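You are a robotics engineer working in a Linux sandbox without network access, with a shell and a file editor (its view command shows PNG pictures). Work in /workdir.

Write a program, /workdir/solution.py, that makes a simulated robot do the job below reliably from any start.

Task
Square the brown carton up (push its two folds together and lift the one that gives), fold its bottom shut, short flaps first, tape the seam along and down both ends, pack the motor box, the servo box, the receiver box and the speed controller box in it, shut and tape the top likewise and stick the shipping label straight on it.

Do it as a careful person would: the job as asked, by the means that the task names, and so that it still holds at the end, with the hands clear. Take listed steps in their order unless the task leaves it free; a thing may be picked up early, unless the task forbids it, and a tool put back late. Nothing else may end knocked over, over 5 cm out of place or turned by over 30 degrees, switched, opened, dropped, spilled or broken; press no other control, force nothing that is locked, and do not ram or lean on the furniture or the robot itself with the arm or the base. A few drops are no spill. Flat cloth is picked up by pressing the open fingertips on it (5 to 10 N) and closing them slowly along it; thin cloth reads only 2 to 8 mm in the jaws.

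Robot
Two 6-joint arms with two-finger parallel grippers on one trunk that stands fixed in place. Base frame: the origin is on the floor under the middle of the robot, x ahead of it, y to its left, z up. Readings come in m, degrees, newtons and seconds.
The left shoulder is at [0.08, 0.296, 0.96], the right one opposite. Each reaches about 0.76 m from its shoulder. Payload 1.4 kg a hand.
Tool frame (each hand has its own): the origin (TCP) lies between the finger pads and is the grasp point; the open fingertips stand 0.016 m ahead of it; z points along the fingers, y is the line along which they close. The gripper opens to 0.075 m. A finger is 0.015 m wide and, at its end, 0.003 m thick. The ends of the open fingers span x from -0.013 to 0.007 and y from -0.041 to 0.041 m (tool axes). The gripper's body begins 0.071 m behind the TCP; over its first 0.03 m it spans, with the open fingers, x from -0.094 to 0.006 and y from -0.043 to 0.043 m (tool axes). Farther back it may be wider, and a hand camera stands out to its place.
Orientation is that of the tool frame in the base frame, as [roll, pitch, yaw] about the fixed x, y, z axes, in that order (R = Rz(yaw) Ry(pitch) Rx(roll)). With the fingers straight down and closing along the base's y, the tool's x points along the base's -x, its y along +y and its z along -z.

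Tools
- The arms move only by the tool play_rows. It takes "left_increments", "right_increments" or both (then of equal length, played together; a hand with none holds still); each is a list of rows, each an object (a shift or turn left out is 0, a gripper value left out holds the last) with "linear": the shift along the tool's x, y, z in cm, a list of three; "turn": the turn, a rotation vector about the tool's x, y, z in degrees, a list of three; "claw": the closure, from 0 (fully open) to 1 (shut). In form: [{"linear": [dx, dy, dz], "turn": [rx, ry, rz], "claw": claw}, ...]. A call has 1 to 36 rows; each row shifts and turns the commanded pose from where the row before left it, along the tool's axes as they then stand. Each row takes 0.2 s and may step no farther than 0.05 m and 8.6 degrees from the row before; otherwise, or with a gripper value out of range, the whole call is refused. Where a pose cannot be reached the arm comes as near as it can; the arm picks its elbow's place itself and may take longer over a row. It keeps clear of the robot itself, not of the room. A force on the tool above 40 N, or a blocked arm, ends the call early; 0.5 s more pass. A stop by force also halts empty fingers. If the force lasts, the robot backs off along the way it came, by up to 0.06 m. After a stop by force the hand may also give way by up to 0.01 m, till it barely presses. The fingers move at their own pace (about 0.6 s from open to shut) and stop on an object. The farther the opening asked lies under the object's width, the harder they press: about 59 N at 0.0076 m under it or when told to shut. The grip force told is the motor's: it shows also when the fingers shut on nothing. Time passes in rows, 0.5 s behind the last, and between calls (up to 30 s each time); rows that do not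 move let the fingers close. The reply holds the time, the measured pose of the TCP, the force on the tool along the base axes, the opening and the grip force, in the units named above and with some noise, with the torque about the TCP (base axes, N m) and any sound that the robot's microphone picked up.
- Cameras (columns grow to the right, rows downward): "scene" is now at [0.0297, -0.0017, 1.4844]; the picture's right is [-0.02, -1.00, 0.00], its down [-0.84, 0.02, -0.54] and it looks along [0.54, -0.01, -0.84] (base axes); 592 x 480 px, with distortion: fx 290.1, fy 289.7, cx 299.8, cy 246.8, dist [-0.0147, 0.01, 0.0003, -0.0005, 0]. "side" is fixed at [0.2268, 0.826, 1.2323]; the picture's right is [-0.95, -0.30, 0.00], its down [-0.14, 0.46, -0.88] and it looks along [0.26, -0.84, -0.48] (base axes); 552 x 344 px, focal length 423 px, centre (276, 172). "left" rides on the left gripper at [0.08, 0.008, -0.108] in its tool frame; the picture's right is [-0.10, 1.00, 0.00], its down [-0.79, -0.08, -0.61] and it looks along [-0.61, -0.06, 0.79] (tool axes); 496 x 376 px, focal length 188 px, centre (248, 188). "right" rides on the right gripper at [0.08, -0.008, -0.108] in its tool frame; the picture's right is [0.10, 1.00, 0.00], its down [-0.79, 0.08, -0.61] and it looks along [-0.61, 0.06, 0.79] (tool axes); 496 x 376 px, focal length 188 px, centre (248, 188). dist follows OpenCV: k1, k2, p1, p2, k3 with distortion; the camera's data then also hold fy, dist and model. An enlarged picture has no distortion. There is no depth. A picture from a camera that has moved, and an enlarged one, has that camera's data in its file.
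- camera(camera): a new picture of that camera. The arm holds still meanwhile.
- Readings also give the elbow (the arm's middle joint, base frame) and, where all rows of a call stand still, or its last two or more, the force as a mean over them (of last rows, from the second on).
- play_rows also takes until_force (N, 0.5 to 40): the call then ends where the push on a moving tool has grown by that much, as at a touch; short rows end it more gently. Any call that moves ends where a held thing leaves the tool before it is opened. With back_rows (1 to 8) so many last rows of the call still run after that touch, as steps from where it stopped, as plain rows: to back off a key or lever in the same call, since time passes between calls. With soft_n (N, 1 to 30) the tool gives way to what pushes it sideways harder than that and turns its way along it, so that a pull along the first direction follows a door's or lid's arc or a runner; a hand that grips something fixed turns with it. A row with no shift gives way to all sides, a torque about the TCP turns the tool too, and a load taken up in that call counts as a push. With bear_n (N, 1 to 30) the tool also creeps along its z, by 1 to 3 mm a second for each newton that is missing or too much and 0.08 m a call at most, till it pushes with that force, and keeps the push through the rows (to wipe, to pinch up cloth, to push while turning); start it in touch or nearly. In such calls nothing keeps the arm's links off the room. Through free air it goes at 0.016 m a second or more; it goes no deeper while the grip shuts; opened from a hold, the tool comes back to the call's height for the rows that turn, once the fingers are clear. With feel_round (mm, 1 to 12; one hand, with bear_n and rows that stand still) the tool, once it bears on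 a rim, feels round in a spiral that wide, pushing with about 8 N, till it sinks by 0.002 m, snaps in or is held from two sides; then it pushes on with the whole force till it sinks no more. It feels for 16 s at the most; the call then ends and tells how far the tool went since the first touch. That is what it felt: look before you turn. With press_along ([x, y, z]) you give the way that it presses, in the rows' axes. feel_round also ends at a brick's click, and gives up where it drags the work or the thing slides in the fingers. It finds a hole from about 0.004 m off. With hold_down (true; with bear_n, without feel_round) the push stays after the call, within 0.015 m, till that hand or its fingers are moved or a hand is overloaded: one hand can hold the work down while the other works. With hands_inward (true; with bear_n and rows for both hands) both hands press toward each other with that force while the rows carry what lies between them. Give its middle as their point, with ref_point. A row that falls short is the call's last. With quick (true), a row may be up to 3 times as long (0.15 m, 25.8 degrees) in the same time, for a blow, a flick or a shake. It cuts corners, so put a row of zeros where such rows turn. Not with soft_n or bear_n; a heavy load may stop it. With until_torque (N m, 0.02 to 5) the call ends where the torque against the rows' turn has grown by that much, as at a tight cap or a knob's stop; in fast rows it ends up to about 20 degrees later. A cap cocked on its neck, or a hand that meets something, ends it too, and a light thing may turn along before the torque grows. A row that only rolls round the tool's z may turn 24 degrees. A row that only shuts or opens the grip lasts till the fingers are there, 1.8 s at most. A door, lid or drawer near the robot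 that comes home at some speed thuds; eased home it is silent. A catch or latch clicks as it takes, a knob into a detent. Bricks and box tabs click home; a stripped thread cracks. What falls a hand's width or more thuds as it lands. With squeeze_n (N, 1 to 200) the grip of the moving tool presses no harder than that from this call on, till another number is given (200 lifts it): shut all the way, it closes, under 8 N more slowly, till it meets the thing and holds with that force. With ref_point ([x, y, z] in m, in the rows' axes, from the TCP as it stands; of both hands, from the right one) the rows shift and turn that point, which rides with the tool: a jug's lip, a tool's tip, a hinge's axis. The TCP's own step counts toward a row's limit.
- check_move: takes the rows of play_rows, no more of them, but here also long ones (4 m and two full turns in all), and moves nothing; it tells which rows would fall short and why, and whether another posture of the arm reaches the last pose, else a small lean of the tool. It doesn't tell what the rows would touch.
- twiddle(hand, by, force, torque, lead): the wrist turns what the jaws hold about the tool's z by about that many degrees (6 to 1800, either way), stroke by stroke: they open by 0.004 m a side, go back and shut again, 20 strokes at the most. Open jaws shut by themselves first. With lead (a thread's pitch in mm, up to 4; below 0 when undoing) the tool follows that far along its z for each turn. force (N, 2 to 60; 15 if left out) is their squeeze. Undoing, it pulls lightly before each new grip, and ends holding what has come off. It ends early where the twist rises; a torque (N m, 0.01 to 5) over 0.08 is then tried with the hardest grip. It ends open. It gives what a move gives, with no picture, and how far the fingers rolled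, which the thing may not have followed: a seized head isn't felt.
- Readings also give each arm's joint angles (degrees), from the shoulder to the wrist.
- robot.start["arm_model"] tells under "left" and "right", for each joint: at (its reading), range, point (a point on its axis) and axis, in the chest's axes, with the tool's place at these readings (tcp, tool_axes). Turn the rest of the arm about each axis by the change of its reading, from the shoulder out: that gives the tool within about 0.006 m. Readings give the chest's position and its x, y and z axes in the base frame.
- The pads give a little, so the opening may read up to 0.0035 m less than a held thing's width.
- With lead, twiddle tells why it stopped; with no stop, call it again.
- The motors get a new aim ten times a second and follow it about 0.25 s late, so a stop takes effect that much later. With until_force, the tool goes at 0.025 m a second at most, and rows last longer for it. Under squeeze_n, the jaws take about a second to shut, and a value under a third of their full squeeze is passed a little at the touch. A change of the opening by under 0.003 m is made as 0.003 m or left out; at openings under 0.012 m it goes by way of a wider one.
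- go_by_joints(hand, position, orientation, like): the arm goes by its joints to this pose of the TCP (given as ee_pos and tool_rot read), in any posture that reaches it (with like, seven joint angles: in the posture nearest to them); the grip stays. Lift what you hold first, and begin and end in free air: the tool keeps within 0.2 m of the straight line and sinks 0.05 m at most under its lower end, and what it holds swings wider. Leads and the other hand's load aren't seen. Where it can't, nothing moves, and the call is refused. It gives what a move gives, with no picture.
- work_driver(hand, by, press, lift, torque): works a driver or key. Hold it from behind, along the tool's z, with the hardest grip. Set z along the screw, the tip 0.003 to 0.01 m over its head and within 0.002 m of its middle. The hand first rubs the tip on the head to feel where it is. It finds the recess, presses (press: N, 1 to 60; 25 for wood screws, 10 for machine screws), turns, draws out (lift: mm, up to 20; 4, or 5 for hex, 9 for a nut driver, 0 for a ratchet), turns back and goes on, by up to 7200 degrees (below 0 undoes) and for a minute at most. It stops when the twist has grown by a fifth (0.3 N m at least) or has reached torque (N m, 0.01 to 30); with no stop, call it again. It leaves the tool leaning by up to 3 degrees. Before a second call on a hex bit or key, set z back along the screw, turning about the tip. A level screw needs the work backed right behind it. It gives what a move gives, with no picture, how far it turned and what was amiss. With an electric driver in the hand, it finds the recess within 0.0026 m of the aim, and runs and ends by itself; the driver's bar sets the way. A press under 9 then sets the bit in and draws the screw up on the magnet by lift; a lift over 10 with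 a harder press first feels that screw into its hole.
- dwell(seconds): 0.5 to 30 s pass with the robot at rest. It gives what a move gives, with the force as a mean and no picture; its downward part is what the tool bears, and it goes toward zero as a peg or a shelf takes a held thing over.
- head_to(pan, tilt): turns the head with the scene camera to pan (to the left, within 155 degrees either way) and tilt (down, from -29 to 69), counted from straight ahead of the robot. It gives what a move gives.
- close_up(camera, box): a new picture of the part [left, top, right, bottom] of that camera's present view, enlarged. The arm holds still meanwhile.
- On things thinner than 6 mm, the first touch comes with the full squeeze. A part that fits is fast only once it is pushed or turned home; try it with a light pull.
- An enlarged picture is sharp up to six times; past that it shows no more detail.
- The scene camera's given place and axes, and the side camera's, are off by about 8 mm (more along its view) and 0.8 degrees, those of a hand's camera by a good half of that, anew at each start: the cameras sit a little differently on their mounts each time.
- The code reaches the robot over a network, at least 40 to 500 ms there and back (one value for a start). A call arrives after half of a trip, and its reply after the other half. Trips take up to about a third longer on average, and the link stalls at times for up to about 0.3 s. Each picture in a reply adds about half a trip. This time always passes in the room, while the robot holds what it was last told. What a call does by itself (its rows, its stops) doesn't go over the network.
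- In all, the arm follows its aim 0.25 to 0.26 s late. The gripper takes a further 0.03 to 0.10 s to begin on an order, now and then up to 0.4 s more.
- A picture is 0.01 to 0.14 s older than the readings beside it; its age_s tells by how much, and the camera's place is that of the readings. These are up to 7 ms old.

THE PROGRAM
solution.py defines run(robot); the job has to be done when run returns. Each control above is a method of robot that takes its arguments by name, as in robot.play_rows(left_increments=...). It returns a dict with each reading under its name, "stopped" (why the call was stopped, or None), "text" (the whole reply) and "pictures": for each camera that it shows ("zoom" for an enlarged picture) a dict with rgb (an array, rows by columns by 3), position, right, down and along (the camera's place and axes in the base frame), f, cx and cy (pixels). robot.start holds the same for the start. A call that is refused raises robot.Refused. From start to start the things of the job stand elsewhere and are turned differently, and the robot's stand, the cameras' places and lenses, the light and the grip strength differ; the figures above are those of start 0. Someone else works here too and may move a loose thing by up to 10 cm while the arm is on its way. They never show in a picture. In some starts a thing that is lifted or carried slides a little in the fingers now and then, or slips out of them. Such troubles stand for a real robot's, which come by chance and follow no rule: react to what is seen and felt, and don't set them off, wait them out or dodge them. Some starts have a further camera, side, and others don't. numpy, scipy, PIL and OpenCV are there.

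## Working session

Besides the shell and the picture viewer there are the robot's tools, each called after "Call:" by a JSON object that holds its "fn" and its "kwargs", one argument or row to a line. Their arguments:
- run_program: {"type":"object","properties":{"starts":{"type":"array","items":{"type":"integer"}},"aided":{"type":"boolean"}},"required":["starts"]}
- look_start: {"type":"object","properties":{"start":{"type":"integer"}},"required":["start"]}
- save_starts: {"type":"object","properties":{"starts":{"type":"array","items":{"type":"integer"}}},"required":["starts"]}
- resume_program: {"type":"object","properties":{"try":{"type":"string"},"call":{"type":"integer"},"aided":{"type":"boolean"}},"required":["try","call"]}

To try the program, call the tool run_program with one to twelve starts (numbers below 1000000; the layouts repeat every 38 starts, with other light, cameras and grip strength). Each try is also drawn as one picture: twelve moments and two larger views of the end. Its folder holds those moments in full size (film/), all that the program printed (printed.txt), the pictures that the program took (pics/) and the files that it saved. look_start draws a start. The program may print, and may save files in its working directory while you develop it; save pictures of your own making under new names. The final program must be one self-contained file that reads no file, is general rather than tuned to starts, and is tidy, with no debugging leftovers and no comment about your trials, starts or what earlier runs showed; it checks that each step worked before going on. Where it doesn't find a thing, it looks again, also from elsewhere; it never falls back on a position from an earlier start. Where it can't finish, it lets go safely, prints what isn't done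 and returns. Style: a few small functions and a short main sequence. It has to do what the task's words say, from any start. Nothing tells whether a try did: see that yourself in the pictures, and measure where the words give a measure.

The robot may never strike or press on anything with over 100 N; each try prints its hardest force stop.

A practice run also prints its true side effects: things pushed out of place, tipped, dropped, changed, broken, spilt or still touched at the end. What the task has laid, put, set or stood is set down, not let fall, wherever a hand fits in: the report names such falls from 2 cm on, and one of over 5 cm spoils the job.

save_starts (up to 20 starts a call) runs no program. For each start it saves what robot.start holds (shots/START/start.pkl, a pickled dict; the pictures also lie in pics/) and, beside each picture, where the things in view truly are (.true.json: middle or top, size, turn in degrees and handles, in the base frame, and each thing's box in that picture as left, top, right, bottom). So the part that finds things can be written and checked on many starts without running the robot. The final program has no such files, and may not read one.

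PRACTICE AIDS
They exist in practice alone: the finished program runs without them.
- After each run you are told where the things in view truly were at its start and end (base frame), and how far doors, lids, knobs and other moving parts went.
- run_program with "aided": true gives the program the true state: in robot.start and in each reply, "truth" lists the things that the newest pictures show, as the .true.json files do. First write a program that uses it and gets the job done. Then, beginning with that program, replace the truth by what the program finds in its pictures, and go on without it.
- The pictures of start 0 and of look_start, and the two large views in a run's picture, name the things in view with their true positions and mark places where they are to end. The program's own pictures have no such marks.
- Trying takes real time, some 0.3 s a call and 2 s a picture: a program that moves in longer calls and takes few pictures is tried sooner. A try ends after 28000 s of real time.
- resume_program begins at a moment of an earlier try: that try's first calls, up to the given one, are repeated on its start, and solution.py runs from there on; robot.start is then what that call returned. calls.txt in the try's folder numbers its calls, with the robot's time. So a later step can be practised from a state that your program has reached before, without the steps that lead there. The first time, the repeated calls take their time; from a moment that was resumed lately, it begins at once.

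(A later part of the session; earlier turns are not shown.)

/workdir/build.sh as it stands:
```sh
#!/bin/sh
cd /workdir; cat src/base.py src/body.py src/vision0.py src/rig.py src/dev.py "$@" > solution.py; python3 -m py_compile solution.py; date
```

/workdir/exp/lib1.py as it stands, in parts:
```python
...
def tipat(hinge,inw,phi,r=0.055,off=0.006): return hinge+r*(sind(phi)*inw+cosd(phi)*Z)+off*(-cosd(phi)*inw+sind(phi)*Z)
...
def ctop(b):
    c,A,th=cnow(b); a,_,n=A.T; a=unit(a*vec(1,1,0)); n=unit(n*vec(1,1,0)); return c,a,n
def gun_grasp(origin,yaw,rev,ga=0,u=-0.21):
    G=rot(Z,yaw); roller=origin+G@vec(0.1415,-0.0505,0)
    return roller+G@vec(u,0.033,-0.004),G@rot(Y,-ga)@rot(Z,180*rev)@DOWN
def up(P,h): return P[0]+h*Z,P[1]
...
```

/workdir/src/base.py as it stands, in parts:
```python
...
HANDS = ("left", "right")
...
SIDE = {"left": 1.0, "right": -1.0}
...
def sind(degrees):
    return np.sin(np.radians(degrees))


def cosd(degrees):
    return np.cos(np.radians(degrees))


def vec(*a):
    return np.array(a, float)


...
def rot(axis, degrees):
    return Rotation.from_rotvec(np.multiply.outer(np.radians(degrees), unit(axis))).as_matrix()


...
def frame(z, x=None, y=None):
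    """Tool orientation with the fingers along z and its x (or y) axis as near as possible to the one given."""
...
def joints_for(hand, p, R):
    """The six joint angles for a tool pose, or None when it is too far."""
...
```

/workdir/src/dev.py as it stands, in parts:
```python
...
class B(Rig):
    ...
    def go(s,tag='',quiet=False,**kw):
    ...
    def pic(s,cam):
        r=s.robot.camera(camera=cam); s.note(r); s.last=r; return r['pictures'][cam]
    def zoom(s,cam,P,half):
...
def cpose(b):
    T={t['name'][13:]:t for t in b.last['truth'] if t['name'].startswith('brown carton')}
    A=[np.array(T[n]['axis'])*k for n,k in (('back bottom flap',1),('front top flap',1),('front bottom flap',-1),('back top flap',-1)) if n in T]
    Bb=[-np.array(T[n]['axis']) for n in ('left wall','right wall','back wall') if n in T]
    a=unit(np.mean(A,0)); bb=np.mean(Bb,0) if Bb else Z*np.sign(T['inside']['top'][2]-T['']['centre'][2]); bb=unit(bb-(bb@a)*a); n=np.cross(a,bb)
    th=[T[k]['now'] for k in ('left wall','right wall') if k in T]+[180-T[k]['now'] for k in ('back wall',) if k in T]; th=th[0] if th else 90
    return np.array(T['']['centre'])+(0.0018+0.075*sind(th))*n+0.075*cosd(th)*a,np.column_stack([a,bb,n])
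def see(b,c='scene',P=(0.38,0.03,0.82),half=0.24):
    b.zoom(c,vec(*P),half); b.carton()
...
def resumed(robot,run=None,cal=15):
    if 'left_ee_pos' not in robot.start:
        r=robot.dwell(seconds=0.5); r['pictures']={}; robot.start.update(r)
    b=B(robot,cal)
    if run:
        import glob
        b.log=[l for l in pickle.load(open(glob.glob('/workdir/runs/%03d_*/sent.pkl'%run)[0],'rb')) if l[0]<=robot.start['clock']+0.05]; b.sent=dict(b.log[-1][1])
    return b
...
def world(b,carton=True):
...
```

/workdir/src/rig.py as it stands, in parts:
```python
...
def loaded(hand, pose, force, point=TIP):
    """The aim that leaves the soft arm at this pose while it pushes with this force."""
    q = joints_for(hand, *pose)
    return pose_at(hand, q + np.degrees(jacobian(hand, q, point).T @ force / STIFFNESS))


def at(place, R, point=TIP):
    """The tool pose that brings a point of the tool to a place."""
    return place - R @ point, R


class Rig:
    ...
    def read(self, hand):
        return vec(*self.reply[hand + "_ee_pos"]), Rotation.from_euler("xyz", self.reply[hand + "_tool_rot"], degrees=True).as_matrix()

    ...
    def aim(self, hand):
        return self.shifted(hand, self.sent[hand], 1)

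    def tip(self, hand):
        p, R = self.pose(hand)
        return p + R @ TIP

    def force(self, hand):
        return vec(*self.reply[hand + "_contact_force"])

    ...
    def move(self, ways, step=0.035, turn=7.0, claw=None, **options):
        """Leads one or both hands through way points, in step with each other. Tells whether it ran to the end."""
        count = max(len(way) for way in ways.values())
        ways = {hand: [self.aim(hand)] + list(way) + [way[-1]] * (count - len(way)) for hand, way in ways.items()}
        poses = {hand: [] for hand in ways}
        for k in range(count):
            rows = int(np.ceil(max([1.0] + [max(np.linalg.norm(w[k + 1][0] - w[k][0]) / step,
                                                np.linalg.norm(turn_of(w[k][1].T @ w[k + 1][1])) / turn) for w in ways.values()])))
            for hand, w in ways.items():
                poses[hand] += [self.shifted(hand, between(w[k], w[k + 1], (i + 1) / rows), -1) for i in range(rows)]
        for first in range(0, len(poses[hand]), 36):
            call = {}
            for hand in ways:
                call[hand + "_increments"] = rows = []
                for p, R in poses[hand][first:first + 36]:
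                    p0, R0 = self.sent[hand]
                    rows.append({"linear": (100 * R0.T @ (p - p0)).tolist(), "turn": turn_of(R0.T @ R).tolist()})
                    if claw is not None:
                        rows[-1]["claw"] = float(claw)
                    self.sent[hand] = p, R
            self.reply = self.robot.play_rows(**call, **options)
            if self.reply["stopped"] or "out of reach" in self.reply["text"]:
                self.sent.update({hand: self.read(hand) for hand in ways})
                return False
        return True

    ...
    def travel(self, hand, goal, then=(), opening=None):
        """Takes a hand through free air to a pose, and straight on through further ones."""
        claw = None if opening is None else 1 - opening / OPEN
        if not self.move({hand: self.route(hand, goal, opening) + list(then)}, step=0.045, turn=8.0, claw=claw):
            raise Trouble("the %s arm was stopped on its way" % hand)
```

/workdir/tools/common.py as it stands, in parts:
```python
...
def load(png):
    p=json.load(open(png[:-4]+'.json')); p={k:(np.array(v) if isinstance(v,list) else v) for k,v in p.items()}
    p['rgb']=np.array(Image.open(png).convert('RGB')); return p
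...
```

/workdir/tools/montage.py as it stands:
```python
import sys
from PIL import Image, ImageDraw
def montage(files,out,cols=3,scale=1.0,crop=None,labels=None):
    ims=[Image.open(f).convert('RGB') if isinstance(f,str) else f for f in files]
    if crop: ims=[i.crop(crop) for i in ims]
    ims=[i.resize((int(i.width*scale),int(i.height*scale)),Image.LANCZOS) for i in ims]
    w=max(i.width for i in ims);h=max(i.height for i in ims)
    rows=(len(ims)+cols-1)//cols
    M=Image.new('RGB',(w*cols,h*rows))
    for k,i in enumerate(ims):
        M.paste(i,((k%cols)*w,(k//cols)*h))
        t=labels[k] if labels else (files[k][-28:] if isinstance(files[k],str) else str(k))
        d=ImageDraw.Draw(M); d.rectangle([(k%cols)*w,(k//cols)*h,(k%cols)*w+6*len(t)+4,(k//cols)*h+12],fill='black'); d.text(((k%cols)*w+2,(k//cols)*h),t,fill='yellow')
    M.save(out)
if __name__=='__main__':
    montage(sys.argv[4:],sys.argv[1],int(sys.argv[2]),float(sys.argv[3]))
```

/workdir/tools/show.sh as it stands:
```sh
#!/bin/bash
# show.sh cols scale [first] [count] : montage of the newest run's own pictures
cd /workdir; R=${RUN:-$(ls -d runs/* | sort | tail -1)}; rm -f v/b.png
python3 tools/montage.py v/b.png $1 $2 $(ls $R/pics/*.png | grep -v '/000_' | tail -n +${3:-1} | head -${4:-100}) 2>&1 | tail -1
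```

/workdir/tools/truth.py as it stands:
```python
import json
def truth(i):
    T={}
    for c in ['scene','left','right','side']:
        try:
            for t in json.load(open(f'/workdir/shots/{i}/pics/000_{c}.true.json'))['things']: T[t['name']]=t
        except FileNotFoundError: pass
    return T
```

Call:
{"fn": "resume_program", "kwargs": {
  "try": "runs/040_start15",
  "call": 81,
  "aided": true
}}

```text
start 15: the program ran to its end; ended at 249 s after 28 calls; force stops 2, the hardest at 48 N; side effects: spares carton back bottom is still touched; picture: runs/041_start15/film.png
truly, at the start (base frame, m): brown carton middle [0.373, 0.127, 0.722], turned -94.0 degrees; motor box middle [0.569, -0.27, 0.739], turned -101.0 degrees; brown carton inside top [0.328, 0.13, 0.798], turned -94.0 degrees; servo box middle [0.447, -0.374, 0.735], turned 75.0 degrees; receiver box middle [0.429, -0.224, 0.732], turned 34.0 degrees; speed controller box middle [0.54, -0.132, 0.734], turned -75.0 degrees; shipping label middle [0.555, 0.377, 0.795], turned -91.0 degrees; brown carton left wall middle [0.375, 0.157, 0.728], turned to 2.0 degrees (shut 90.0, open 0.0); brown carton left bottom flap middle [0.29, 0.162, 0.728], turned to 0.0 degrees (shut 90.0, open 0.0); brown carton front bottom flap middle [0.284, 0.133, 0.722], turned to 0.0 degrees (shut 90.0, open 0.0); brown carton left top flap middle [0.46, 0.152, 0.728], turned to 0.0 degrees (shut 90.0, open 0.0); brown carton front top flap middle [0.462, 0.122, 0.722], turned to 0.0 degrees (shut 90.0, open 0.0); brown carton back wall middle [0.364, -0.022, 0.731], turned to 178.0 degrees (shut 90.0, open 0.0); brown carton back bottom flap middle [0.275, -0.017, 0.731], turned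 to 0.0 degrees (shut 90.0, open 0.0); brown carton back top flap middle [0.452, -0.028, 0.731], turned to 0.0 degrees (shut 90.0, open 0.0); brown carton right wall middle [0.362, -0.053, 0.724], turned to 2.0 degrees (shut 90.0, open 0.0)
truly, at the end (base frame, m): brown carton middle [0.324, 0.156, 0.846], turned -145.0 degrees; motor box middle [0.569, -0.27, 0.739], turned -101.0 degrees; brown carton inside top [0.368, 0.093, 0.891], turned -145.0 degrees; servo box middle [0.447, -0.374, 0.735], turned 75.0 degrees; receiver box middle [0.429, -0.224, 0.732], turned 34.0 degrees; speed controller box middle [0.54, -0.132, 0.734], turned -75.0 degrees; shipping label middle [0.555, 0.377, 0.795], turned -91.0 degrees; brown carton back bottom flap middle [0.406, 0.028, 0.935], turned to 2.9 degrees (shut 90.0, open 0.0); brown carton back wall middle [0.407, 0.027, 0.846], turned to 92.6 degrees (shut 90.0, open 0.0); brown carton left bottom flap middle [0.42, 0.132, 0.894], turned to 88.7 degrees (shut 90.0, open 0.0); brown carton right bottom flap middle [0.31, 0.05, 0.894], turned to 89.4 degrees (shut 90.0, open 0.0); brown carton back top flap middle [0.407, 0.027, 0.758], turned to 0.1 degrees (shut 90.0, open 0.0); brown carton left wall middle [0.453, 0.153, 0.846], turned to 87.4 degrees (shut 90.0, open 0.0); brown carton front bottom flap middle [0.341, 0.132, 0.922], turned to 50.1 degrees (shut 90.0, open 0.0); brown carton right wall middle [0.278, 0.03, 0.846], turned to 87.4 degrees (shut 90.0, open 0.0); brown carton left top flap middle [0.452, 0.152, 0.762], turned to 1.1 degrees (shut 90.0, open 0.0)
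truly, parts that move: brown carton left wall turns from 90 (shut) to 0 (open) degrees: 2 at the start, 2 to 87.9 on the way, 87.4 at the end; brown carton left bottom flap turns from 90 (shut) to 0 (open) degrees: 0 at the start, 0 to 90.3 on the way, 88.7 at the end; brown carton front bottom flap turns from 90 (shut) to 0 (open) degrees: 0 at the start, -1.4 to 90.4 on the way, 50.1 at the end; brown carton left top flap turns from 90 (shut) to 0 (open) degrees: 0 at the start, 0 to 1.2 on the way, 1.1 at the end; brown carton front top flap turns from 90 (shut) to 0 (open) degrees: 0 at the start, -2.7 to 2.1 on the way, 0.3 at the end; brown carton back wall turns from 90 (shut) to 0 (open) degrees: 178 at the start, 92.1 to 178 on the way, 92.6 at the end; brown carton back bottom flap turns from 90 (shut) to 0 (open) degrees: 0 at the start, -7 to 15.2 on the way, 2.9 at the end; brown carton back top flap turns from 90 (shut) to 0 (open) degrees: 0 at the start, -2.8 to 2.7 on the way, 0.1 at the end
 0.6 -7.  -1.5] F [7.1, -7.2, 12.1] gap 0.0 
   carton ([0.337, 0.139, 0.846], -143.0, 90) {'back B': 5.1, 'front B': 7.8, 'front T': 2.1, 'left B': 87.3, 'left wall': 87.6, 'right B': 88.9, 'right wall': 87.5}
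fold l t=220.2 at [0.3629 0.0924 0.9092] err [-2.7  9.1  6.8] rot [1.1 0.9 1.3] F [-7.9, 10.7, 28.4] gap 0.0746 
   carton ([0.34, 0.135, 0.846], -144.0, 90) {'back B': 5.8, 'back T': 2.7, 'front B': 90.4, 'front T': -2.7, 'left B': 90.3, 'left wall': 87.5, 'right B': 90.5, 'right wall': 87.5}
top [0.3829 0.0713 0.897 ] [-0.8048 -0.5935  0.    ]
    ['stopped in row 4 (left hand): the force on the tool passed its limit at 48 N (the readings are from after the stop); the commanded pose is now the measured one']
    STOP stopped in row 4 (left hand): the force on the tool passed its limit at 48 N (the readings are from after the stop); the commanded pose is now the measured one [('right', array([ 0.4704, -0.0024,  0.915 ]), array([ 29.,  26.,  99.,  15.,  58., -52.]), array([ 6.4, -0.3,  2.4]))]
hold r t=222.2 at [ 0.4704 -0.0024  0.915 ] err [ 57.3 -65.   34.1] rot [  1.  -20.6  -4.9] F [6.4, -0.3, 2.4] gap 0.0745 STOP
   carton ([0.338, 0.138, 0.846], -144.0, 90) {'back B': 15.2, 'front B': 90.3, 'left B': 90.3, 'left wall': 87.9, 'right B': 90.1, 'right wall': 87.9}
off l t=224.6 at [0.2898 0.1885 0.9737] err [-4.5  8.6 11.3] rot [1.9 1.5 1.5] F [0.9, -1.3, -0.9] gap 0.0747 
   carton ([0.324, 0.155, 0.846], -144.0, 90) {'back B': 3.6, 'front B': 50.1, 'left B': 89.6, 'left wall': 87.4, 'right B': 89.5, 'right wall': 87.4}
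    ['stopped in row 4 (left hand): the force on the tool passed its limit at 40 N (the readings are from after the stop); the commanded pose is now the measured one']
    STOP stopped in row 4 (left hand): the force on the tool passed its limit at 40 N (the readings are from after the stop); the commanded pose is now the measured one [('left', array([0.3481, 0.419 , 0.7836]), array([ -8.,  27., 124.,  31., 102., -88.]), array([-1.8,  0.5,  0.8]))]
down l t=230.7 at [0.3481 0.419  0.7836] err [-15.3  16.6  38.6] rot [1.8 1.7 1.3] F [-1.8, 0.5, 0.8] gap 0.0598 STOP
0.0
lift l t=233.7 at [0.3623 0.4034 0.8434] err [-1.1  1.  -1.6] rot [ 0.2 -0.1  0.1] F [-0.7, 0.9, -3.0] gap 0.0 
   gun ([0.332, 0.463, 0.749], 102.0, 0) (array([0.3357, 0.4677, 0.749 ]), np.float64(99.3333056374612))
   carton ([0.324, 0.156, 0.846], -145.0, 90) {'back B': 2.9, 'front B': 50.1, 'left B': 88.7, 'left wall': 87.4, 'right B': 89.4, 'right wall': 87.4}
```

```bash
cd /workdir; head -12 runs/041_start15/printed.txt; tools/show.sh 4 0.7 1 14
```

```text
   carton ([0.354, 0.112, 0.846], -145.0, 90) {'back B': -5.2, 'left B': 87.1, 'left wall': 87.6, 'right B': 89.1, 'right wall': 87.6}
top [0.3952 0.0472 0.897 ] [-0.8211 -0.5708  0.    ]
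near l t=214.2 at [0.3416 0.1257 0.9413] err [-0.3  1.8 -1. ] rot [-0.1  0.2  0.2] F [-4.4, 1.4, -2.0] gap 0.0747 
near r t=214.2 at [ 0.4467 -0.0403  0.9594] err [ 0.2 -0.7  0.4] rot [-0.1 -0.3  0.4] F [5.0, 1.0, 0.5] gap 0.0 
   carton ([0.354, 0.112, 0.846], -145.0, 90) {'back B': -5.2, 'left B': 87.1, 'left wall': 87.6, 'right B': 89.1, 'right wall': 87.6}
fold r t=216.5 at [ 0.4277 -0.0008  0.9022] err [26.1 -1.  12.2] rot [ 0.6 -7.  -1.5] F [7.1, -7.2, 12.1] gap 0.0 
   carton ([0.337, 0.139, 0.846], -143.0, 90) {'back B': 5.1, 'front B': 7.8, 'front T': 2.1, 'left B': 87.3, 'left wall': 87.6, 'right B': 88.9, 'right wall': 87.5}
fold l t=220.2 at [0.3629 0.0924 0.9092] err [-2.7  9.1  6.8] rot [1.1 0.9 1.3] F [-7.9, 10.7, 28.4] gap 0.0746 
   carton ([0.34, 0.135, 0.846], -144.0, 90) {'back B': 5.8, 'back T': 2.7, 'front B': 90.4, 'front T': -2.7, 'left B': 90.3, 'left wall': 87.5, 'right B': 90.5, 'right wall': 87.5}
top [0.3829 0.0713 0.897 ] [-0.8048 -0.5935  0.    ]
    ['stopped in row 4 (left hand): the force on the tool passed its limit at 48 N (the readings are from after the stop); the commanded pose is now the measured one']
    STOP stopped in row 4 (left hand): the force on the tool passed its limit at 48 N (the readings are from after the stop); the commanded pose is now the measured one [('right', array([ 0.4704, -0.0024,  0.915 ]), array([ 29.,  26.,  99.,  15.,  58., -52.]), array([ 6.4, -0.3,  2.4]))]
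```

View /workdir/v/b.png

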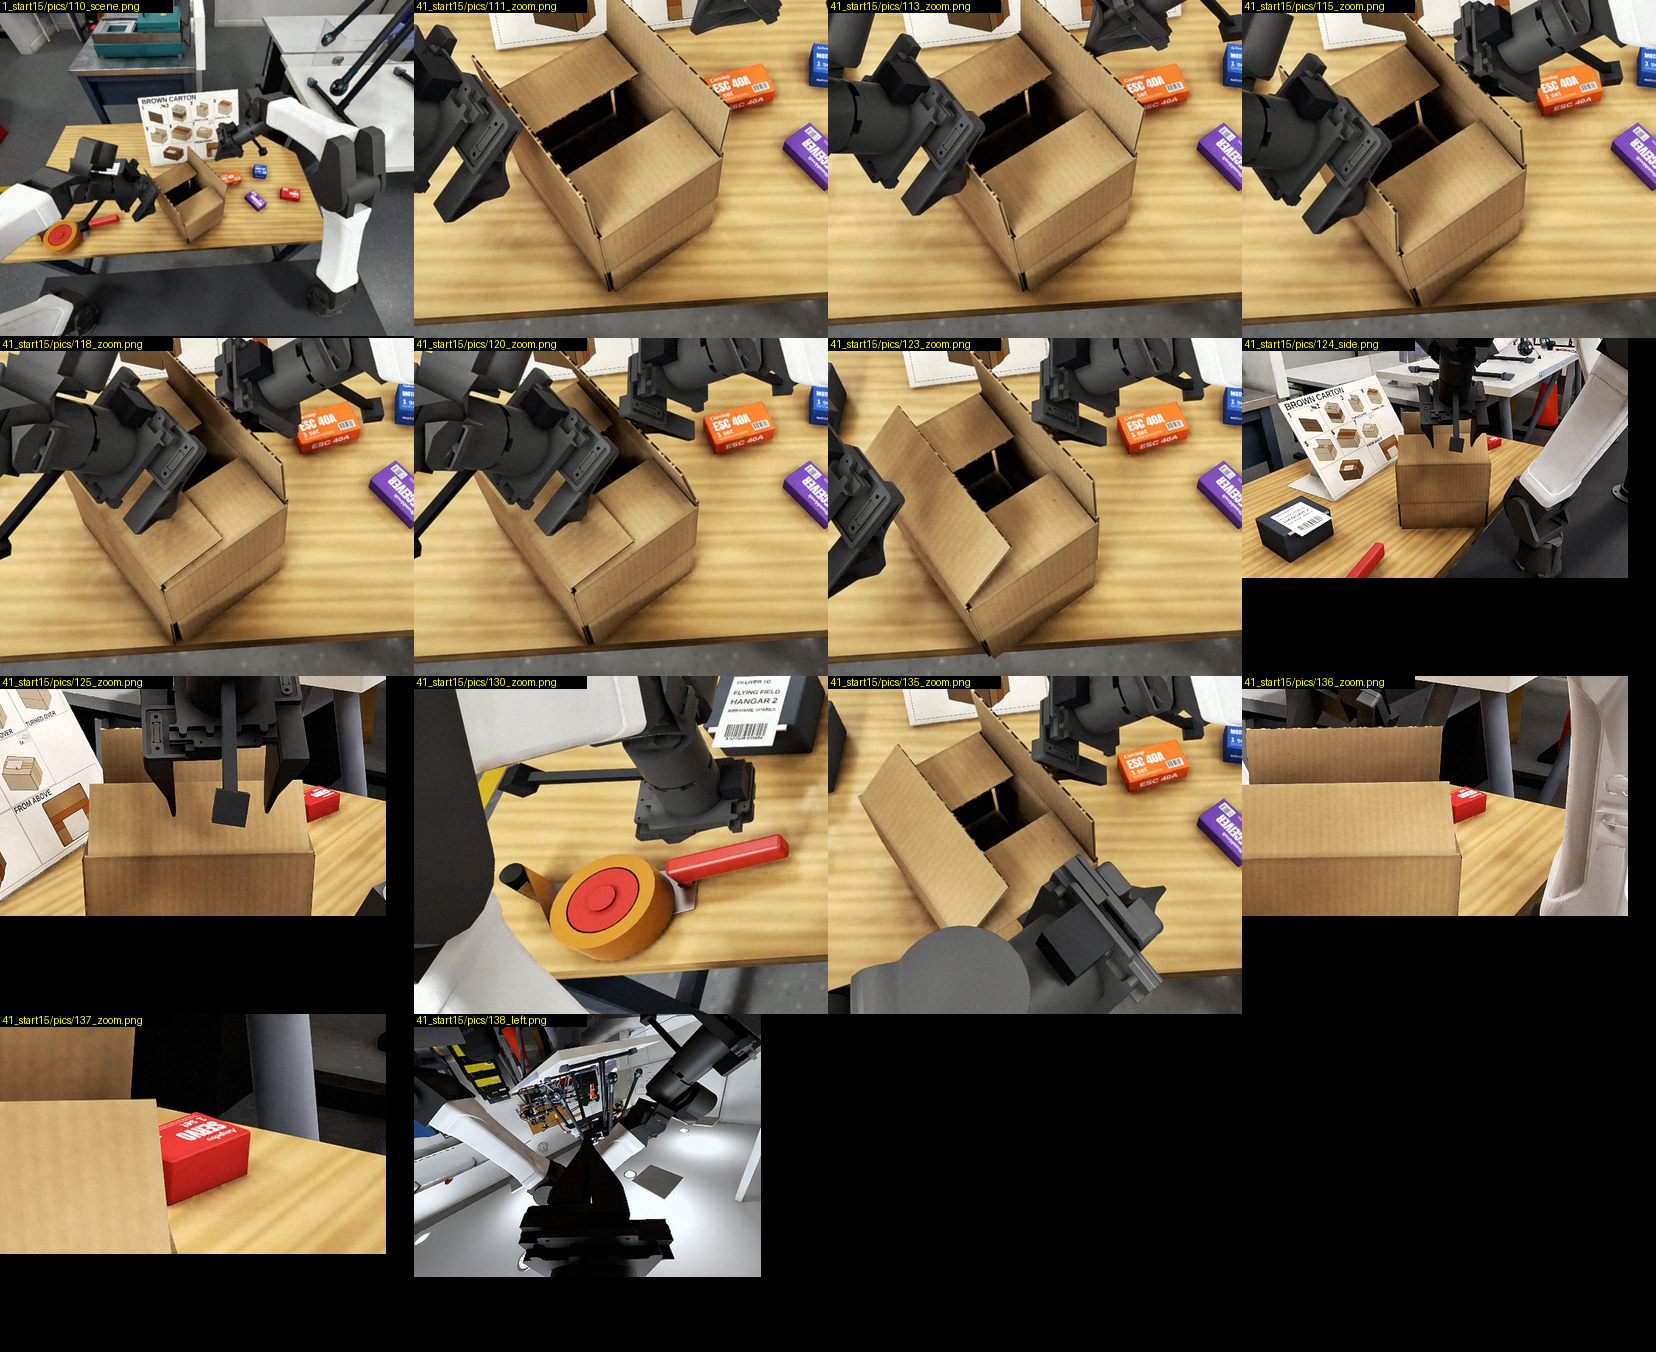

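```bash
cd /workdir; ls runs/041_start15/film; tail -22 runs/041_start15/calls.txt; python3 - <<'EOF'
exec(open('tools/common.py').read())
L=pickle.load(open('runs/041_start15/sent.pkl','rb'))
for t,s in L[-7:]: print(t,s['left'][0],joints_for('left',*s['left']).round(0))
EOF
```

```text
00_160s.png
01_170s.png
02_170s.png
03_184s.png
04_194s.png
05_207s.png
06_207s.png
07_211s.png
08_225s.png
09_243s.png
10_243s.png
11_249s.png
88 218.4 s play_rows
89 220.2 s play_rows
90 220.6 s close_up
91 222.2 s play_rows
92 222.6 s close_up
93 224.6 s play_rows
94 224.9 s close_up
95 225.4 s camera
96 225.9 s close_up
97 228.9 s play_rows
98 230.7 s play_rows
99 232.1 s play_rows
100 233.7 s play_rows
101 234.0 s close_up
102 242.8 s play_rows
103 245.0 s play_rows
104 246.1 s play_rows
105 246.4 s close_up
106 246.9 s close_up
107 247.3 s close_up
108 247.8 s camera
109 248.3 s camera
224.6 [0.2871 0.1797 0.9589] [ 18. -22. 131.  42.  67. -29.]
228.9 [0.3541 0.4005 0.812 ] [ -6.  22. 121.  39.  98. -85.]
230.7 [0.3386 0.4166 0.7808] [ -9.  27. 125.  32. 100. -86.]
232.1 [0.3386 0.4166 0.7808] [ -9.  27. 125.  32. 100. -86.]
233.7 [0.3543 0.4005 0.8417] [ -6.  18. 118.  45.  98. -85.]
245.0 [ 0.2135 -0.0558  1.0546] [ 77. -21. 139. -16. 113.  -2.]
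246.1 [ 0.2152 -0.0556  1.055 ] [ 76. -21. 139. -16. 113.  -2.]
```

View /workdir/runs/041_start15/film.png

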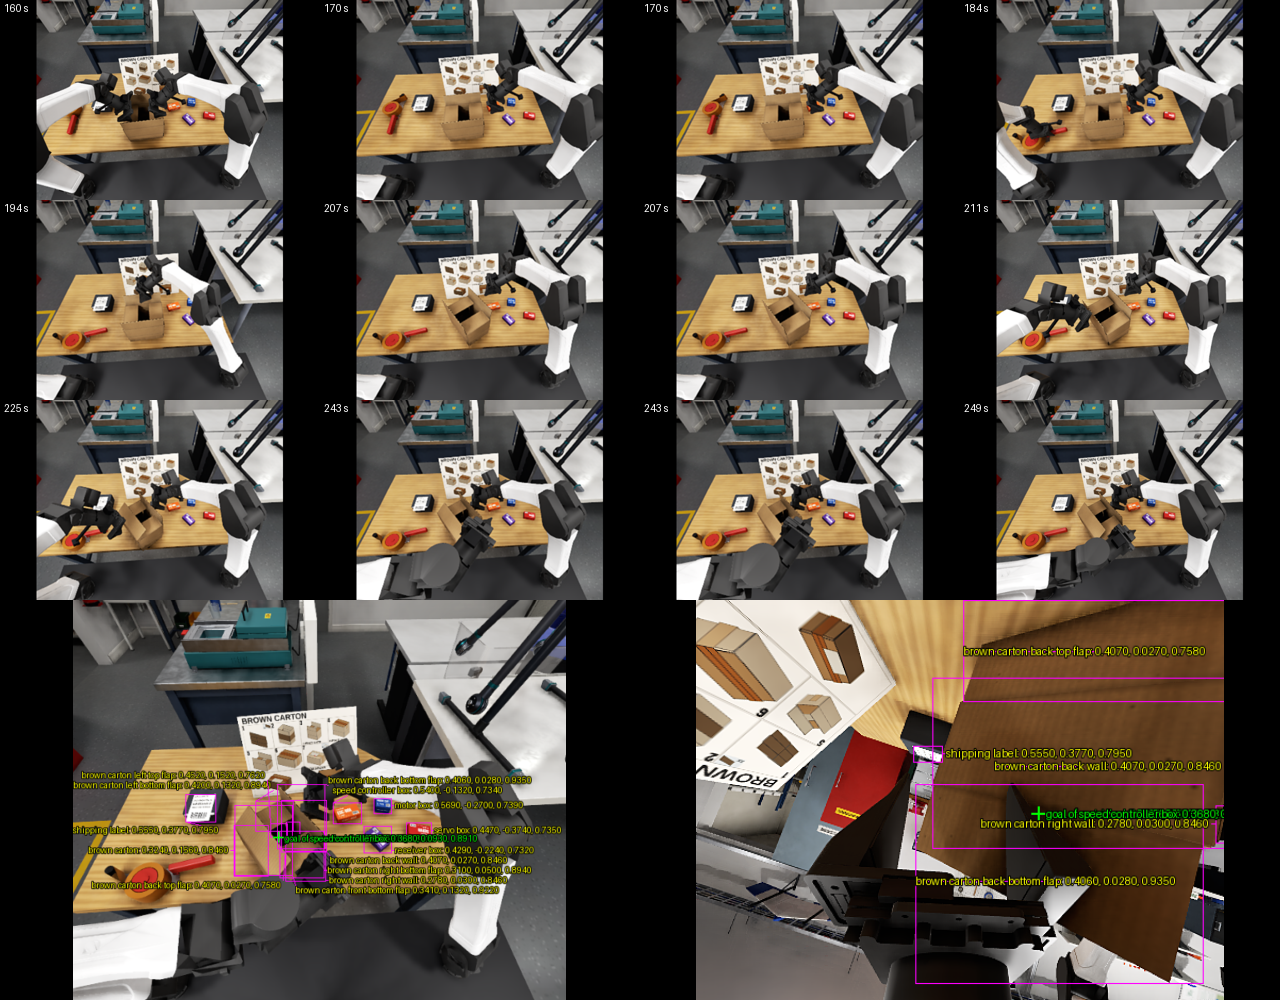

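```bash
cd /workdir; cat > exp/e23.py <<'EOF'
def run(robot):
    b=resumed(robot,40)
    see(b); world(b); o,gy=vec(0.332,0.463,0.749),102
    b.things['gun']=[(o,rot(Z,gy),vec(0.155,0.065,0.03))]
    c,a,n=ctop(b); top=vec(*c[:2],0.897); s=-a; print('top',top,a)
    Rl=frame(-Z*cosd(40)+n*sind(40),x=-n); lean=rot(Z,-120)@s; Rr=frame(-Z*cosd(55)-sind(55)*lean,x=lean)
    def P(h,phi,f=0,off=0.005,r=0.058,F=0*Z):
        inw=SIDE[h]*n
        return loaded(h,at(tipat(top-0.0768*inw,inw,phi,r,off=off),Rl if h=='left' else Rr),F+f*(cosd(phi)*inw-sind(phi)*Z))
    b.go('near',left=[P('left',0,0,0.02,0.03),P('left',0,r=0.03)],right=[P('right',-5,0,0.02),P('right',-5)],step=0.012,quiet=True)
    S=((5,4.5),(20,4.5),(40,4),(65,3.5),(90,4))
    b.go('fold',right=[P('right',f,k) for f,k in S]+[P('right',90,12)],left=[P('left',0,k*cosd(f)**1.5,r=0.03) for f,k in S],step=0.04); see(b)
    b.go('slide',left=[P('left',0,0,0.012,0.03),P('left',0,0,0.007)],step=0.02,quiet=True)
    b.go('fold',left=[P('left',f,k) for f,k in S]+[P('left',90,6)],right=[P('right',90,12,F=-0.7*k*cosd(f)*n) for f,k in S],step=0.04); see(b)
    c,a,n=ctop(b); top=vec(*c[:2],0.897); s=-a; print('top',top,a)
    H=loaded('right',at(top+0.05*s+0.007*Z,Rr),-14*Z)
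    b.go('hold',right=[P('right',90,3),loaded('right',at(top+0.05*s+0.007*Z,Rr),-3*Z),H],claw=0,step=0.01); see(b)
    p,R=b.aim('left'); b.go('off',left=[(p+0.04*Z-0.01*n,R),(p+0.06*Z-0.12*n,R)]); see(b); b.zoom('side',top,0.2)
    del b.things['carton']; b.things['carton']=[(c-0.038*Z,cpose(b)[1],vec(0.109,0.09,0.0785))]
    G=gun_grasp(o,gy,1,10); b.travel('left',up(G,0.07),opening=0.06); del b.things['gun']
    for h in (0.07,0.04,0.02,0):
        b.go('down',left=[up(G,h)],step=0.01); b.zoom('side',G[0]+0.05*Z,0.2); b.pic('left')
EOF
./build.sh exp/lib1.py exp/e23.py
```

```text
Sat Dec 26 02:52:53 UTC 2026
```

Call:
{"fn": "resume_program", "kwargs": {
  "try": "runs/040_start15",
  "call": 81,
  "aided": true
}}

```text
start 15: the program ran to its end; ended at 238 s after 27 calls; force stops 1, the hardest at 49 N; side effects: spares carton back bottom is still touched; picture: runs/042_start15/film.png
truly, at the start (base frame, m): brown carton middle [0.373, 0.127, 0.722], turned -94.0 degrees; motor box middle [0.569, -0.27, 0.739], turned -101.0 degrees; brown carton inside top [0.328, 0.13, 0.798], turned -94.0 degrees; servo box middle [0.447, -0.374, 0.735], turned 75.0 degrees; receiver box middle [0.429, -0.224, 0.732], turned 34.0 degrees; speed controller box middle [0.54, -0.132, 0.734], turned -75.0 degrees; shipping label middle [0.555, 0.377, 0.795], turned -91.0 degrees; brown carton left wall middle [0.375, 0.157, 0.728], turned to 2.0 degrees (shut 90.0, open 0.0); brown carton left bottom flap middle [0.29, 0.162, 0.728], turned to 0.0 degrees (shut 90.0, open 0.0); brown carton front bottom flap middle [0.284, 0.133, 0.722], turned to 0.0 degrees (shut 90.0, open 0.0); brown carton left top flap middle [0.46, 0.152, 0.728],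 turned to 0.0 degrees (shut 90.0, open 0.0); brown carton front top flap middle [0.462, 0.122, 0.722], turned to 0.0 degrees (shut 90.0, open 0.0); brown carton back wall middle [0.364, -0.022, 0.731], turned to 178.0 degrees (shut 90.0, open 0.0); brown carton back bottom flap middle [0.275, -0.017, 0.731], turned to 0.0 degrees (shut 90.0, open 0.0); brown carton back top flap middle [0.452, -0.028, 0.731], turned to 0.0 degrees (shut 90.0, open 0.0); brown carton right wall middle [0.362, -0.053, 0.724], turned to 2.0 degrees (shut 90.0, open 0.0)
truly, at the end (base frame, m): brown carton middle [0.319, 0.161, 0.846], turned -147.0 degrees; motor box middle [0.569, -0.27, 0.739], turned -101.0 degrees; brown carton inside top [0.361, 0.097, 0.891], turned -147.0 degrees; servo box middle [0.447, -0.374, 0.735], turned 75.0 degrees; receiver box middle [0.429, -0.224, 0.732], turned 34.0 degrees; speed controller box middle [0.54, -0.132, 0.734], turned -75.0 degrees; shipping label middle [0.555, 0.377, 0.795], turned -91.0 degrees; brown carton back bottom flap middle [0.397, 0.035, 0.935], turned to 8.1 degrees (shut 90.0, open 0.0); brown carton back wall middle [0.4, 0.031, 0.846], turned to 91.5 degrees (shut 90.0, open 0.0); red tape gun middle [0.332, 0.463, 0.749], turned 101.0 degrees; brown carton left bottom flap middle [0.417, 0.134, 0.894], turned to 88.1 degrees (shut 90.0, open 0.0); brown carton back top flap middle [0.401, 0.03, 0.758], turned to -1.3 degrees (shut 90.0, open 0.0); brown carton right bottom flap middle [0.303, 0.058, 0.894], turned to 89.1 degrees (shut 90.0, open 0.0); brown carton left wall middle [0.449, 0.154, 0.846], turned to 88.5 degrees (shut 90.0, open 0.0); brown carton front bottom flap middle [0.335, 0.137, 0.922],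 turned to 50.2 degrees (shut 90.0, open 0.0); brown carton right wall middle [0.27, 0.037, 0.846], turned to 88.5 degrees (shut 90.0, open 0.0)
truly, parts that move: brown carton left wall turns from 90 (shut) to 0 (open) degrees: 2 at the start, 2 to 88.5 on the way, 88.5 at the end; brown carton left bottom flap turns from 90 (shut) to 0 (open) degrees: 0 at the start, 0 to 91.1 on the way, 88.1 at the end; brown carton front bottom flap turns from 90 (shut) to 0 (open) degrees: 0 at the start, -1.4 to 90.4 on the way, 50.2 at the end; brown carton left top flap turns from 90 (shut) to 0 (open) degrees: 0 at the start, 0 to 1.2 on the way, 1.2 at the end; brown carton front top flap turns from 90 (shut) to 0 (open) degrees: 0 at the start, -5.5 to 3.6 on the way, 2.8 at the end; brown carton back wall turns from 90 (shut) to 0 (open) degrees: 178 at the start, 91.5 to 178 on the way, 91.5 at the end; brown carton back bottom flap turns from 90 (shut) to 0 (open) degrees: 0 at the start, -5.2 to 20.6 on the way, 8.1 at the end; brown carton back top flap turns from 90 (shut) to 0 (open) degrees: 0 at the start, -2.2 to 4.8 on the way, -1.3 at the end
, -145.0, 90) {'back B': -5.2, 'left B': 87.1, 'left wall': 87.6, 'right B': 89.1, 'right wall': 87.6}
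top [0.3952 0.0472 0.897 ] [-0.8211 -0.5708  0.    ]
fold l t=216.2 at [0.3226 0.1428 0.925 ] err [-18.7  18.1 -12.3] rot [4.1 5.1 1.2] F [-5.3, 5.7, -0.6] gap 0.0747 
fold r t=216.2 at [ 0.4209 -0.0032  0.8932] err [22.  -1.8  6.8] rot [-0.4 -5.7 -1.4] F [3.8, -5.4, 6.0] gap 0.0 
   carton ([0.335, 0.141, 0.846], -144.0, 90) {'back B': 8.1, 'back T': -1.8, 'front B': 7.4, 'front T': 2.3, 'left B': 87.3, 'left wall': 87.5, 'right B': 89.0, 'right wall': 87.5}
fold l t=220.2 at [0.3655 0.086  0.9093] err [-1.2  4.3  7. ] rot [-0.3 -0.3  0.2] F [-5.0, 8.4, 24.7] gap 0.0747 
fold r t=220.2 at [ 0.4197 -0.0103  0.8866] err [20.8 -8.9  0.2] rot [-2.4 -5.  -2. ] F [5.0, -9.2, 2.7] gap 0.0 
   carton ([0.337, 0.135, 0.846], -144.0, 90) {'back B': 11.9, 'back T': 4.8, 'front B': 90.4, 'front T': -5.5, 'left B': 91.1, 'left wall': 87.5, 'right B': 90.6, 'right wall': 87.5}
top [0.3795 0.0711 0.897 ] [-0.8083 -0.5888  0.    ]
    ['stopped in row 5 (left hand): the force on the tool passed its limit at 49 N (the readings are from after the stop); the commanded pose is now the measured one']
    STOP stopped in row 5 (left hand): the force on the tool passed its limit at 49 N (the readings are from after the stop); the commanded pose is now the measured one [('right', array([ 0.4564, -0.0061,  0.898 ]), array([ 31.,  26., 100.,  17.,  60., -52.]), array([ 4. , -2. ,  1.3]))]
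hold r t=222.4 at [ 0.4564 -0.0061  0.898 ] err [ 46.5 -68.1  17.1] rot [ -2.7 -18.   -5. ] F [4.0, -2.0, 1.3] gap 0.0747 STOP
   carton ([0.331, 0.143, 0.846], -144.0, 90) {'back B': 20.6, 'front B': 90.3, 'front T': 2.8, 'left B': 90.6, 'left wall': 87.9, 'right B': 90.2, 'right wall': 87.9}
off l t=224.9 at [0.2894 0.1889 0.9725] err [-6.6 10.2 10.1] rot [1.6 1.3 0.8] F [3.3, -0.8, 2.0] gap 0.0747 
   carton ([0.32, 0.16, 0.846], -146.0, 90) {'back B': 8.4, 'front B': 50.3, 'left B': 88.1, 'left wall': 88.5, 'right B': 89.1, 'right wall': 88.5}
down l t=230.0 at [0.3501 0.4148 0.8298] err [-13.2  15.2  14.8] rot [1.5 1.6 0.9] F [-2.5, 0.6, 0.5] gap 0.0598 
down l t=232.6 at [0.3511 0.4148 0.8012] err [-12.3  15.2  16.2] rot [1.4 1.5 0.9] F [2.3, 0.0, 1.3] gap 0.0598 
down l t=234.9 at [0.3496 0.4146 0.7807] err [-13.8  15.   15.7] rot [1.5 1.6 0.8] F [-0.6, 0.1, 2.3] gap 0.0598 
down l t=237.3 at [0.3493 0.416  0.7616] err [-14.   16.3  16.6] rot [1.4 1.6 0.9] F [-0.6, -1.5, 1.2] gap 0.0598
```

```bash
cd /workdir; python3 - <<'EOF'
s=open('src/rig.py').read()
s=s.replace("self.sent.update({hand: self.read(hand) for hand in ways})","self.sent.update({hand: self.read(hand) for hand in (HANDS if self.reply[\"stopped\"] else ways)})")
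open('src/rig.py','w').write(s)
EOF
cat > exp/e24.py <<'EOF'
def run(robot):
    b=resumed(robot,40)
    see(b); world(b)
    for t in b.last['truth']:
        if 'flap' in t['name'] or 'wall' in t['name']: print({k:v for k,v in t.items() if k!='box'})
    c,a,n=ctop(b); top=vec(*c[:2],0.897); s=-a; print('top',top,a)
    Rl=frame(-Z*cosd(40)+n*sind(40),x=-n); lean=rot(Z,-120)@s; Rr=frame(-Z*cosd(55)-sind(55)*lean,x=lean)
    def P(h,d,z):
        inw=SIDE[h]*n
        return at(top-0.0768*inw+z*Z+d*inw,Rl if h=='left' else Rr)
    for d in (-0.02,-0.005,0.002,0.008,0.014,0.02,0.026,0.032,0.038):
        b.go('near',left=[P('left',d,0.03)],right=[P('right',d,0.06)],step=0.01,quiet=True)
        print(d,[(round(1000*((b.tip(h)-top)@n*SIDE[h]+0.0768),1),round(1000*(b.tip(h)[2]-0.897),1),(b.force(h)@n).round(1),b.force(h)[2]) for h in HANDS]); see(b,half=0.15,P=top)
EOF
./build.sh exp/lib1.py exp/e24.py
```

```text
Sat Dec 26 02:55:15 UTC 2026
```

Call:
{"fn": "resume_program", "kwargs": {
  "try": "runs/040_start15",
  "call": 81,
  "aided": true
}}

```text
start 15: the program ran to its end; ended at 227 s after 20 calls; force stops 0; side effects: spares carton back bottom is still touched; spares carton front bottom is still touched; picture: runs/043_start15/film.png
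truly, at the start (base frame, m): brown carton middle [0.373, 0.127, 0.722], turned -94.0 degrees; motor box middle [0.569, -0.27, 0.739], turned -101.0 degrees; brown carton inside top [0.328, 0.13, 0.798], turned -94.0 degrees; servo box middle [0.447, -0.374, 0.735], turned 75.0 degrees; receiver box middle [0.429, -0.224, 0.732], turned 34.0 degrees; speed controller box middle [0.54, -0.132, 0.734], turned -75.0 degrees; shipping label middle [0.555, 0.377, 0.795], turned -91.0 degrees; brown carton left wall middle [0.375, 0.157, 0.728], turned to 2.0 degrees (shut 90.0, open 0.0); brown carton left bottom flap middle [0.29, 0.162, 0.728], turned to 0.0 degrees (shut 90.0, open 0.0); brown carton front bottom flap middle [0.284, 0.133, 0.722], turned to 0.0 degrees (shut 90.0, open 0.0); brown carton left top flap middle [0.46, 0.152, 0.728], turned to 0.0 degrees (shut 90.0, open 0.0); brown carton front top flap middle [0.462, 0.122, 0.722], turned to 0.0 degrees (shut 90.0, open 0.0); brown carton back wall middle [0.364, -0.022, 0.731], turned to 178.0 degrees (shut 90.0, open 0.0); brown carton back bottom flap middle [0.275, -0.017, 0.731], turned to 0.0 degrees (shut 90.0, open 0.0); brown carton back top flap middle [0.452, -0.028, 0.731], turned to 0.0 degrees (shut 90.0, open 0.0); brown carton right wall middle [0.362, -0.053, 0.724], turned to 2.0 degrees (shut 90.0, open 0.0)
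truly, at the end (base frame, m): brown carton middle [0.362, 0.105, 0.846], turned -144.0 degrees; motor box middle [0.569, -0.27, 0.739], turned -101.0 degrees; brown carton inside top [0.408, 0.043, 0.891], turned -144.0 degrees; servo box middle [0.447, -0.374, 0.735], turned 75.0 degrees; receiver box middle [0.429, -0.224, 0.732], turned 34.0 degrees; speed controller box middle [0.54, -0.132, 0.734], turned -75.0 degrees; shipping label middle [0.555, 0.377, 0.795], turned -91.0 degrees; brown carton front bottom flap middle [0.365, 0.101, 0.935], turned to 6.8 degrees (shut 90.0, open 0.0); brown carton back bottom flap middle [0.437, -0.007, 0.93], turned to 30.6 degrees (shut 90.0, open 0.0); brown carton right bottom flap middle [0.351, -0.001, 0.894], turned to 88.9 degrees (shut 90.0, open 0.0); brown carton back wall middle [0.449, -0.023, 0.847], turned to 92.4 degrees (shut 90.0, open 0.0); brown carton left bottom flap middle [0.46, 0.083, 0.895], turned to 87.2 degrees (shut 90.0, open 0.0); brown carton right wall middle [0.319, -0.023, 0.847], turned to 87.6 degrees (shut 90.0, open 0.0); brown carton left wall middle [0.491, 0.104, 0.847], turned to 87.6 degrees (shut 90.0, open 0.0); brown carton front top flap middle [0.362, 0.105, 0.758], turned to -1.1 degrees (shut 90.0, open 0.0); brown carton back top flap middle [0.448, -0.022, 0.758], turned to 1.3 degrees (shut 90.0, open 0.0)
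truly, parts that move: brown carton left wall turns from 90 (shut) to 0 (open) degrees: 2 at the start, 2 to 87.7 on the way, 87.6 at the end; brown carton left bottom flap turns from 90 (shut) to 0 (open) degrees: 0 at the start, 0 to 87.2 on the way, 87.2 at the end; brown carton front bottom flap turns from 90 (shut) to 0 (open) degrees: 0 at the start, -1.4 to 6.8 on the way, 6.8 at the end; brown carton left top flap turns from 90 (shut) to 0 (open) degrees: 0 at the start, 0 to 0 on the way, 0 at the end; brown carton front top flap turns from 90 (shut) to 0 (open) degrees: 0 at the start, -1.1 to 0.7 on the way, -1.1 at the end; brown carton back wall turns from 90 (shut) to 0 (open) degrees: 178 at the start, 92.3 to 178 on the way, 92.4 at the end; brown carton back bottom flap turns from 90 (shut) to 0 (open) degrees: 0 at the start, -5.2 to 30.6 on the way, 30.6 at the end; brown carton back top flap turns from 90 (shut) to 0 (open) degrees: 0 at the start, 0 to 1.4 on the way, 1.3 at the end
46], -145.0, 90) {'back B': -5.2, 'left B': 87.1, 'left wall': 87.6, 'right B': 89.1, 'right wall': 87.6}
-0.005 [(np.float64(-7.1), np.float64(28.7), np.float64(-3.2), np.float64(-1.0)), (np.float64(-6.8), np.float64(59.7), np.float64(2.5), np.float64(1.4))]
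   carton ([0.353, 0.114, 0.846], -145.0, 89) {'back B': -5.1, 'left B': 87.1, 'left wall': 87.6, 'right B': 89.0, 'right wall': 87.6}
0.002 [(np.float64(-2.8), np.float64(27.1), np.float64(-4.3), np.float64(-1.7)), (np.float64(-3.0), np.float64(58.3), np.float64(3.7), np.float64(0.5))]
   carton ([0.353, 0.115, 0.846], -145.0, 90) {'back B': -1.8, 'left B': 87.1, 'left wall': 87.4, 'right B': 89.0, 'right wall': 87.4}
0.008 [(np.float64(-0.6), np.float64(25.0), np.float64(-6.9), np.float64(-2.3)), (np.float64(0.1), np.float64(57.6), np.float64(4.1), np.float64(1.4))]
   carton ([0.354, 0.114, 0.846], -144.0, 90) {'back B': 1.9, 'front B': 2.7, 'left B': 87.2, 'left wall': 87.5, 'right B': 89.0, 'right wall': 87.5}
0.014 [(np.float64(2.0), np.float64(22.8), np.float64(-7.8), np.float64(-2.5)), (np.float64(4.7), np.float64(56.7), np.float64(2.8), np.float64(-0.5))]
   carton ([0.355, 0.112, 0.846], -144.0, 90) {'back B': 8.6, 'front B': 3.3, 'left B': 87.2, 'left wall': 87.5, 'right B': 89.0, 'right wall': 87.5}
0.02 [(np.float64(4.1), np.float64(21.0), np.float64(-8.0), np.float64(-2.2)), (np.float64(7.9), np.float64(56.2), np.float64(7.3), np.float64(1.4))]
   carton ([0.356, 0.111, 0.846], -144.0, 90) {'back B': 12.8, 'front B': 4.2, 'left B': 87.2, 'left wall': 87.5, 'right B': 89.0, 'right wall': 87.5}
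0.026 [(np.float64(5.8), np.float64(18.3), np.float64(-11.4), np.float64(-1.9)), (np.float64(10.3), np.float64(56.0), np.float64(7.8), np.float64(1.3))]
   carton ([0.357, 0.11, 0.846], -144.0, 90) {'back B': 15.7, 'front B': 5.6, 'left B': 87.2, 'left wall': 87.6, 'right B': 89.0, 'right wall': 87.6}
0.032 [(np.float64(8.5), np.float64(17.2), np.float64(-10.2), np.float64(-1.5)), (np.float64(15.9), np.float64(57.2), np.float64(7.0), np.float64(1.8))]
   carton ([0.359, 0.109, 0.846], -143.0, 90) {'back B': 22.7, 'front B': 6.3, 'left B': 87.2, 'left wall': 87.7, 'right B': 89.0, 'right wall': 87.7}
0.038 [(np.float64(13.7), np.float64(16.6), np.float64(-12.1), np.float64(-2.0)), (np.float64(19.3), np.float64(54.2), np.float64(7.2), np.float64(1.2))]
   carton ([0.362, 0.105, 0.846], -144.0, 90) {'back B': 30.5, 'front B': 6.8, 'left B': 87.2, 'left wall': 87.6, 'right B': 88.9, 'right wall': 87.6}
```

```bash
cd /workdir; cat runs/043_start15/printed.txt | head -14 | cut -c1-420
```

```text
   carton ([0.354, 0.112, 0.846], -145.0, 90) {'back B': -5.2, 'left B': 87.1, 'left wall': 87.6, 'right B': 89.1, 'right wall': 87.6}
{'name': 'brown carton back bottom flap', 'centre': [0.44, -0.02, 0.935], 'handles': [[0.413, -0.042, 0.965]], 'moves': 'turns', 'axis': [-0.82, -0.57, 0.0], 'pivot': [0.438, -0.017, 0.897], 'now': -5.2, 'shut_open': [90.0, 0.0]}
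{'name': 'brown carton front bottom flap', 'centre': [0.354, 0.113, 0.935], 'handles': [[0.381, 0.133, 0.965]], 'moves': 'turns', 'axis': [0.82, 0.57, 0.0], 'pivot': [0.354, 0.112, 0.897], 'now': -1.4, 'shut_open': [90.0, 0.0]}
{'name': 'brown carton back wall', 'centre': [0.438, -0.017, 0.846], 'moves': 'turns', 'axis': [0.0, 0.0, 1.0], 'pivot': [0.35, -0.076, 0.846], 'now': 92.4, 'shut_open': [90.0, 0.0]}
{'name': 'brown carton right bottom flap', 'centre': [0.341, 0.007, 0.894], 'handles': [[0.353, 0.043, 0.894]], 'moves': 'turns', 'axis': [-0.54, 0.84, 0.0], 'pivot': [0.308, -0.014, 0.893], 'now': 89.1, 'shut_open': [90.0, 0.0]}
{'name': 'brown carton left bottom flap', 'centre': [0.451, 0.088, 0.895], 'handles': [[0.439, 0.052, 0.897]], 'moves': 'turns', 'axis': [0.54, -0.84, 0.0], 'pivot': [0.484, 0.109, 0.893], 'now': 87.1, 'shut_open': [90.0, 0.0]}
{'name': 'brown carton right wall', 'centre': [0.309, -0.014, 0.846], 'moves': 'turns', 'axis': [0.0, 0.0, 1.0], 'pivot': [0.269, 0.051, 0.846], 'now': 87.6, 'shut_open': [90.0, 0.0]}
{'name': 'brown carton left wall', 'centre': [0.484, 0.109, 0.846], 'moves': 'turns', 'axis': [0.0, 0.0, 1.0], 'pivot': [0.523, 0.045, 0.846], 'now': 87.6, 'shut_open': [90.0, 0.0]}
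{'name': 'brown carton back top flap', 'centre': [0.437, -0.017, 0.758], 'handles': [[0.437, -0.016, 0.728]], 'moves': 'turns', 'axis': [0.82, 0.57, 0.0], 'pivot': [0.438, -0.017, 0.796], 'now': 0.7, 'shut_open': [90.0, 0.0]}
{'name': 'brown carton front top flap', 'centre': [0.355, 0.112, 0.758], 'handles': [[0.355, 0.112, 0.728]], 'moves': 'turns', 'axis': [-0.82, -0.57, 0.0], 'pivot': [0.354, 0.112, 0.796], 'now': 0.7, 'shut_open': [90.0, 0.0]}
top [0.3952 0.0472 0.897 ] [-0.8211 -0.5708  0.    ]
-0.02 [(np.float64(-22.2), np.float64(30.3), np.float64(-0.7), np.float64(2.4)), (np.float64(-20.6), np.float64(60.2), np.float64(2.1), np.float64(0.6))]
   carton ([0.354, 0.112, 0.846], -145.0, 90) {'back B': -5.2, 'left B': 87.1, 'left wall': 87.6, 'right B': 89.1, 'right wall': 87.6}
-0.005 [(np.float64(-7.1), np.float64(28.7), np.float64(-3.2), np.float64(-1.0)), (np.float64(-6.8), np.float64(59.7), np.float64(2.5), np.float64(1.4))]
```

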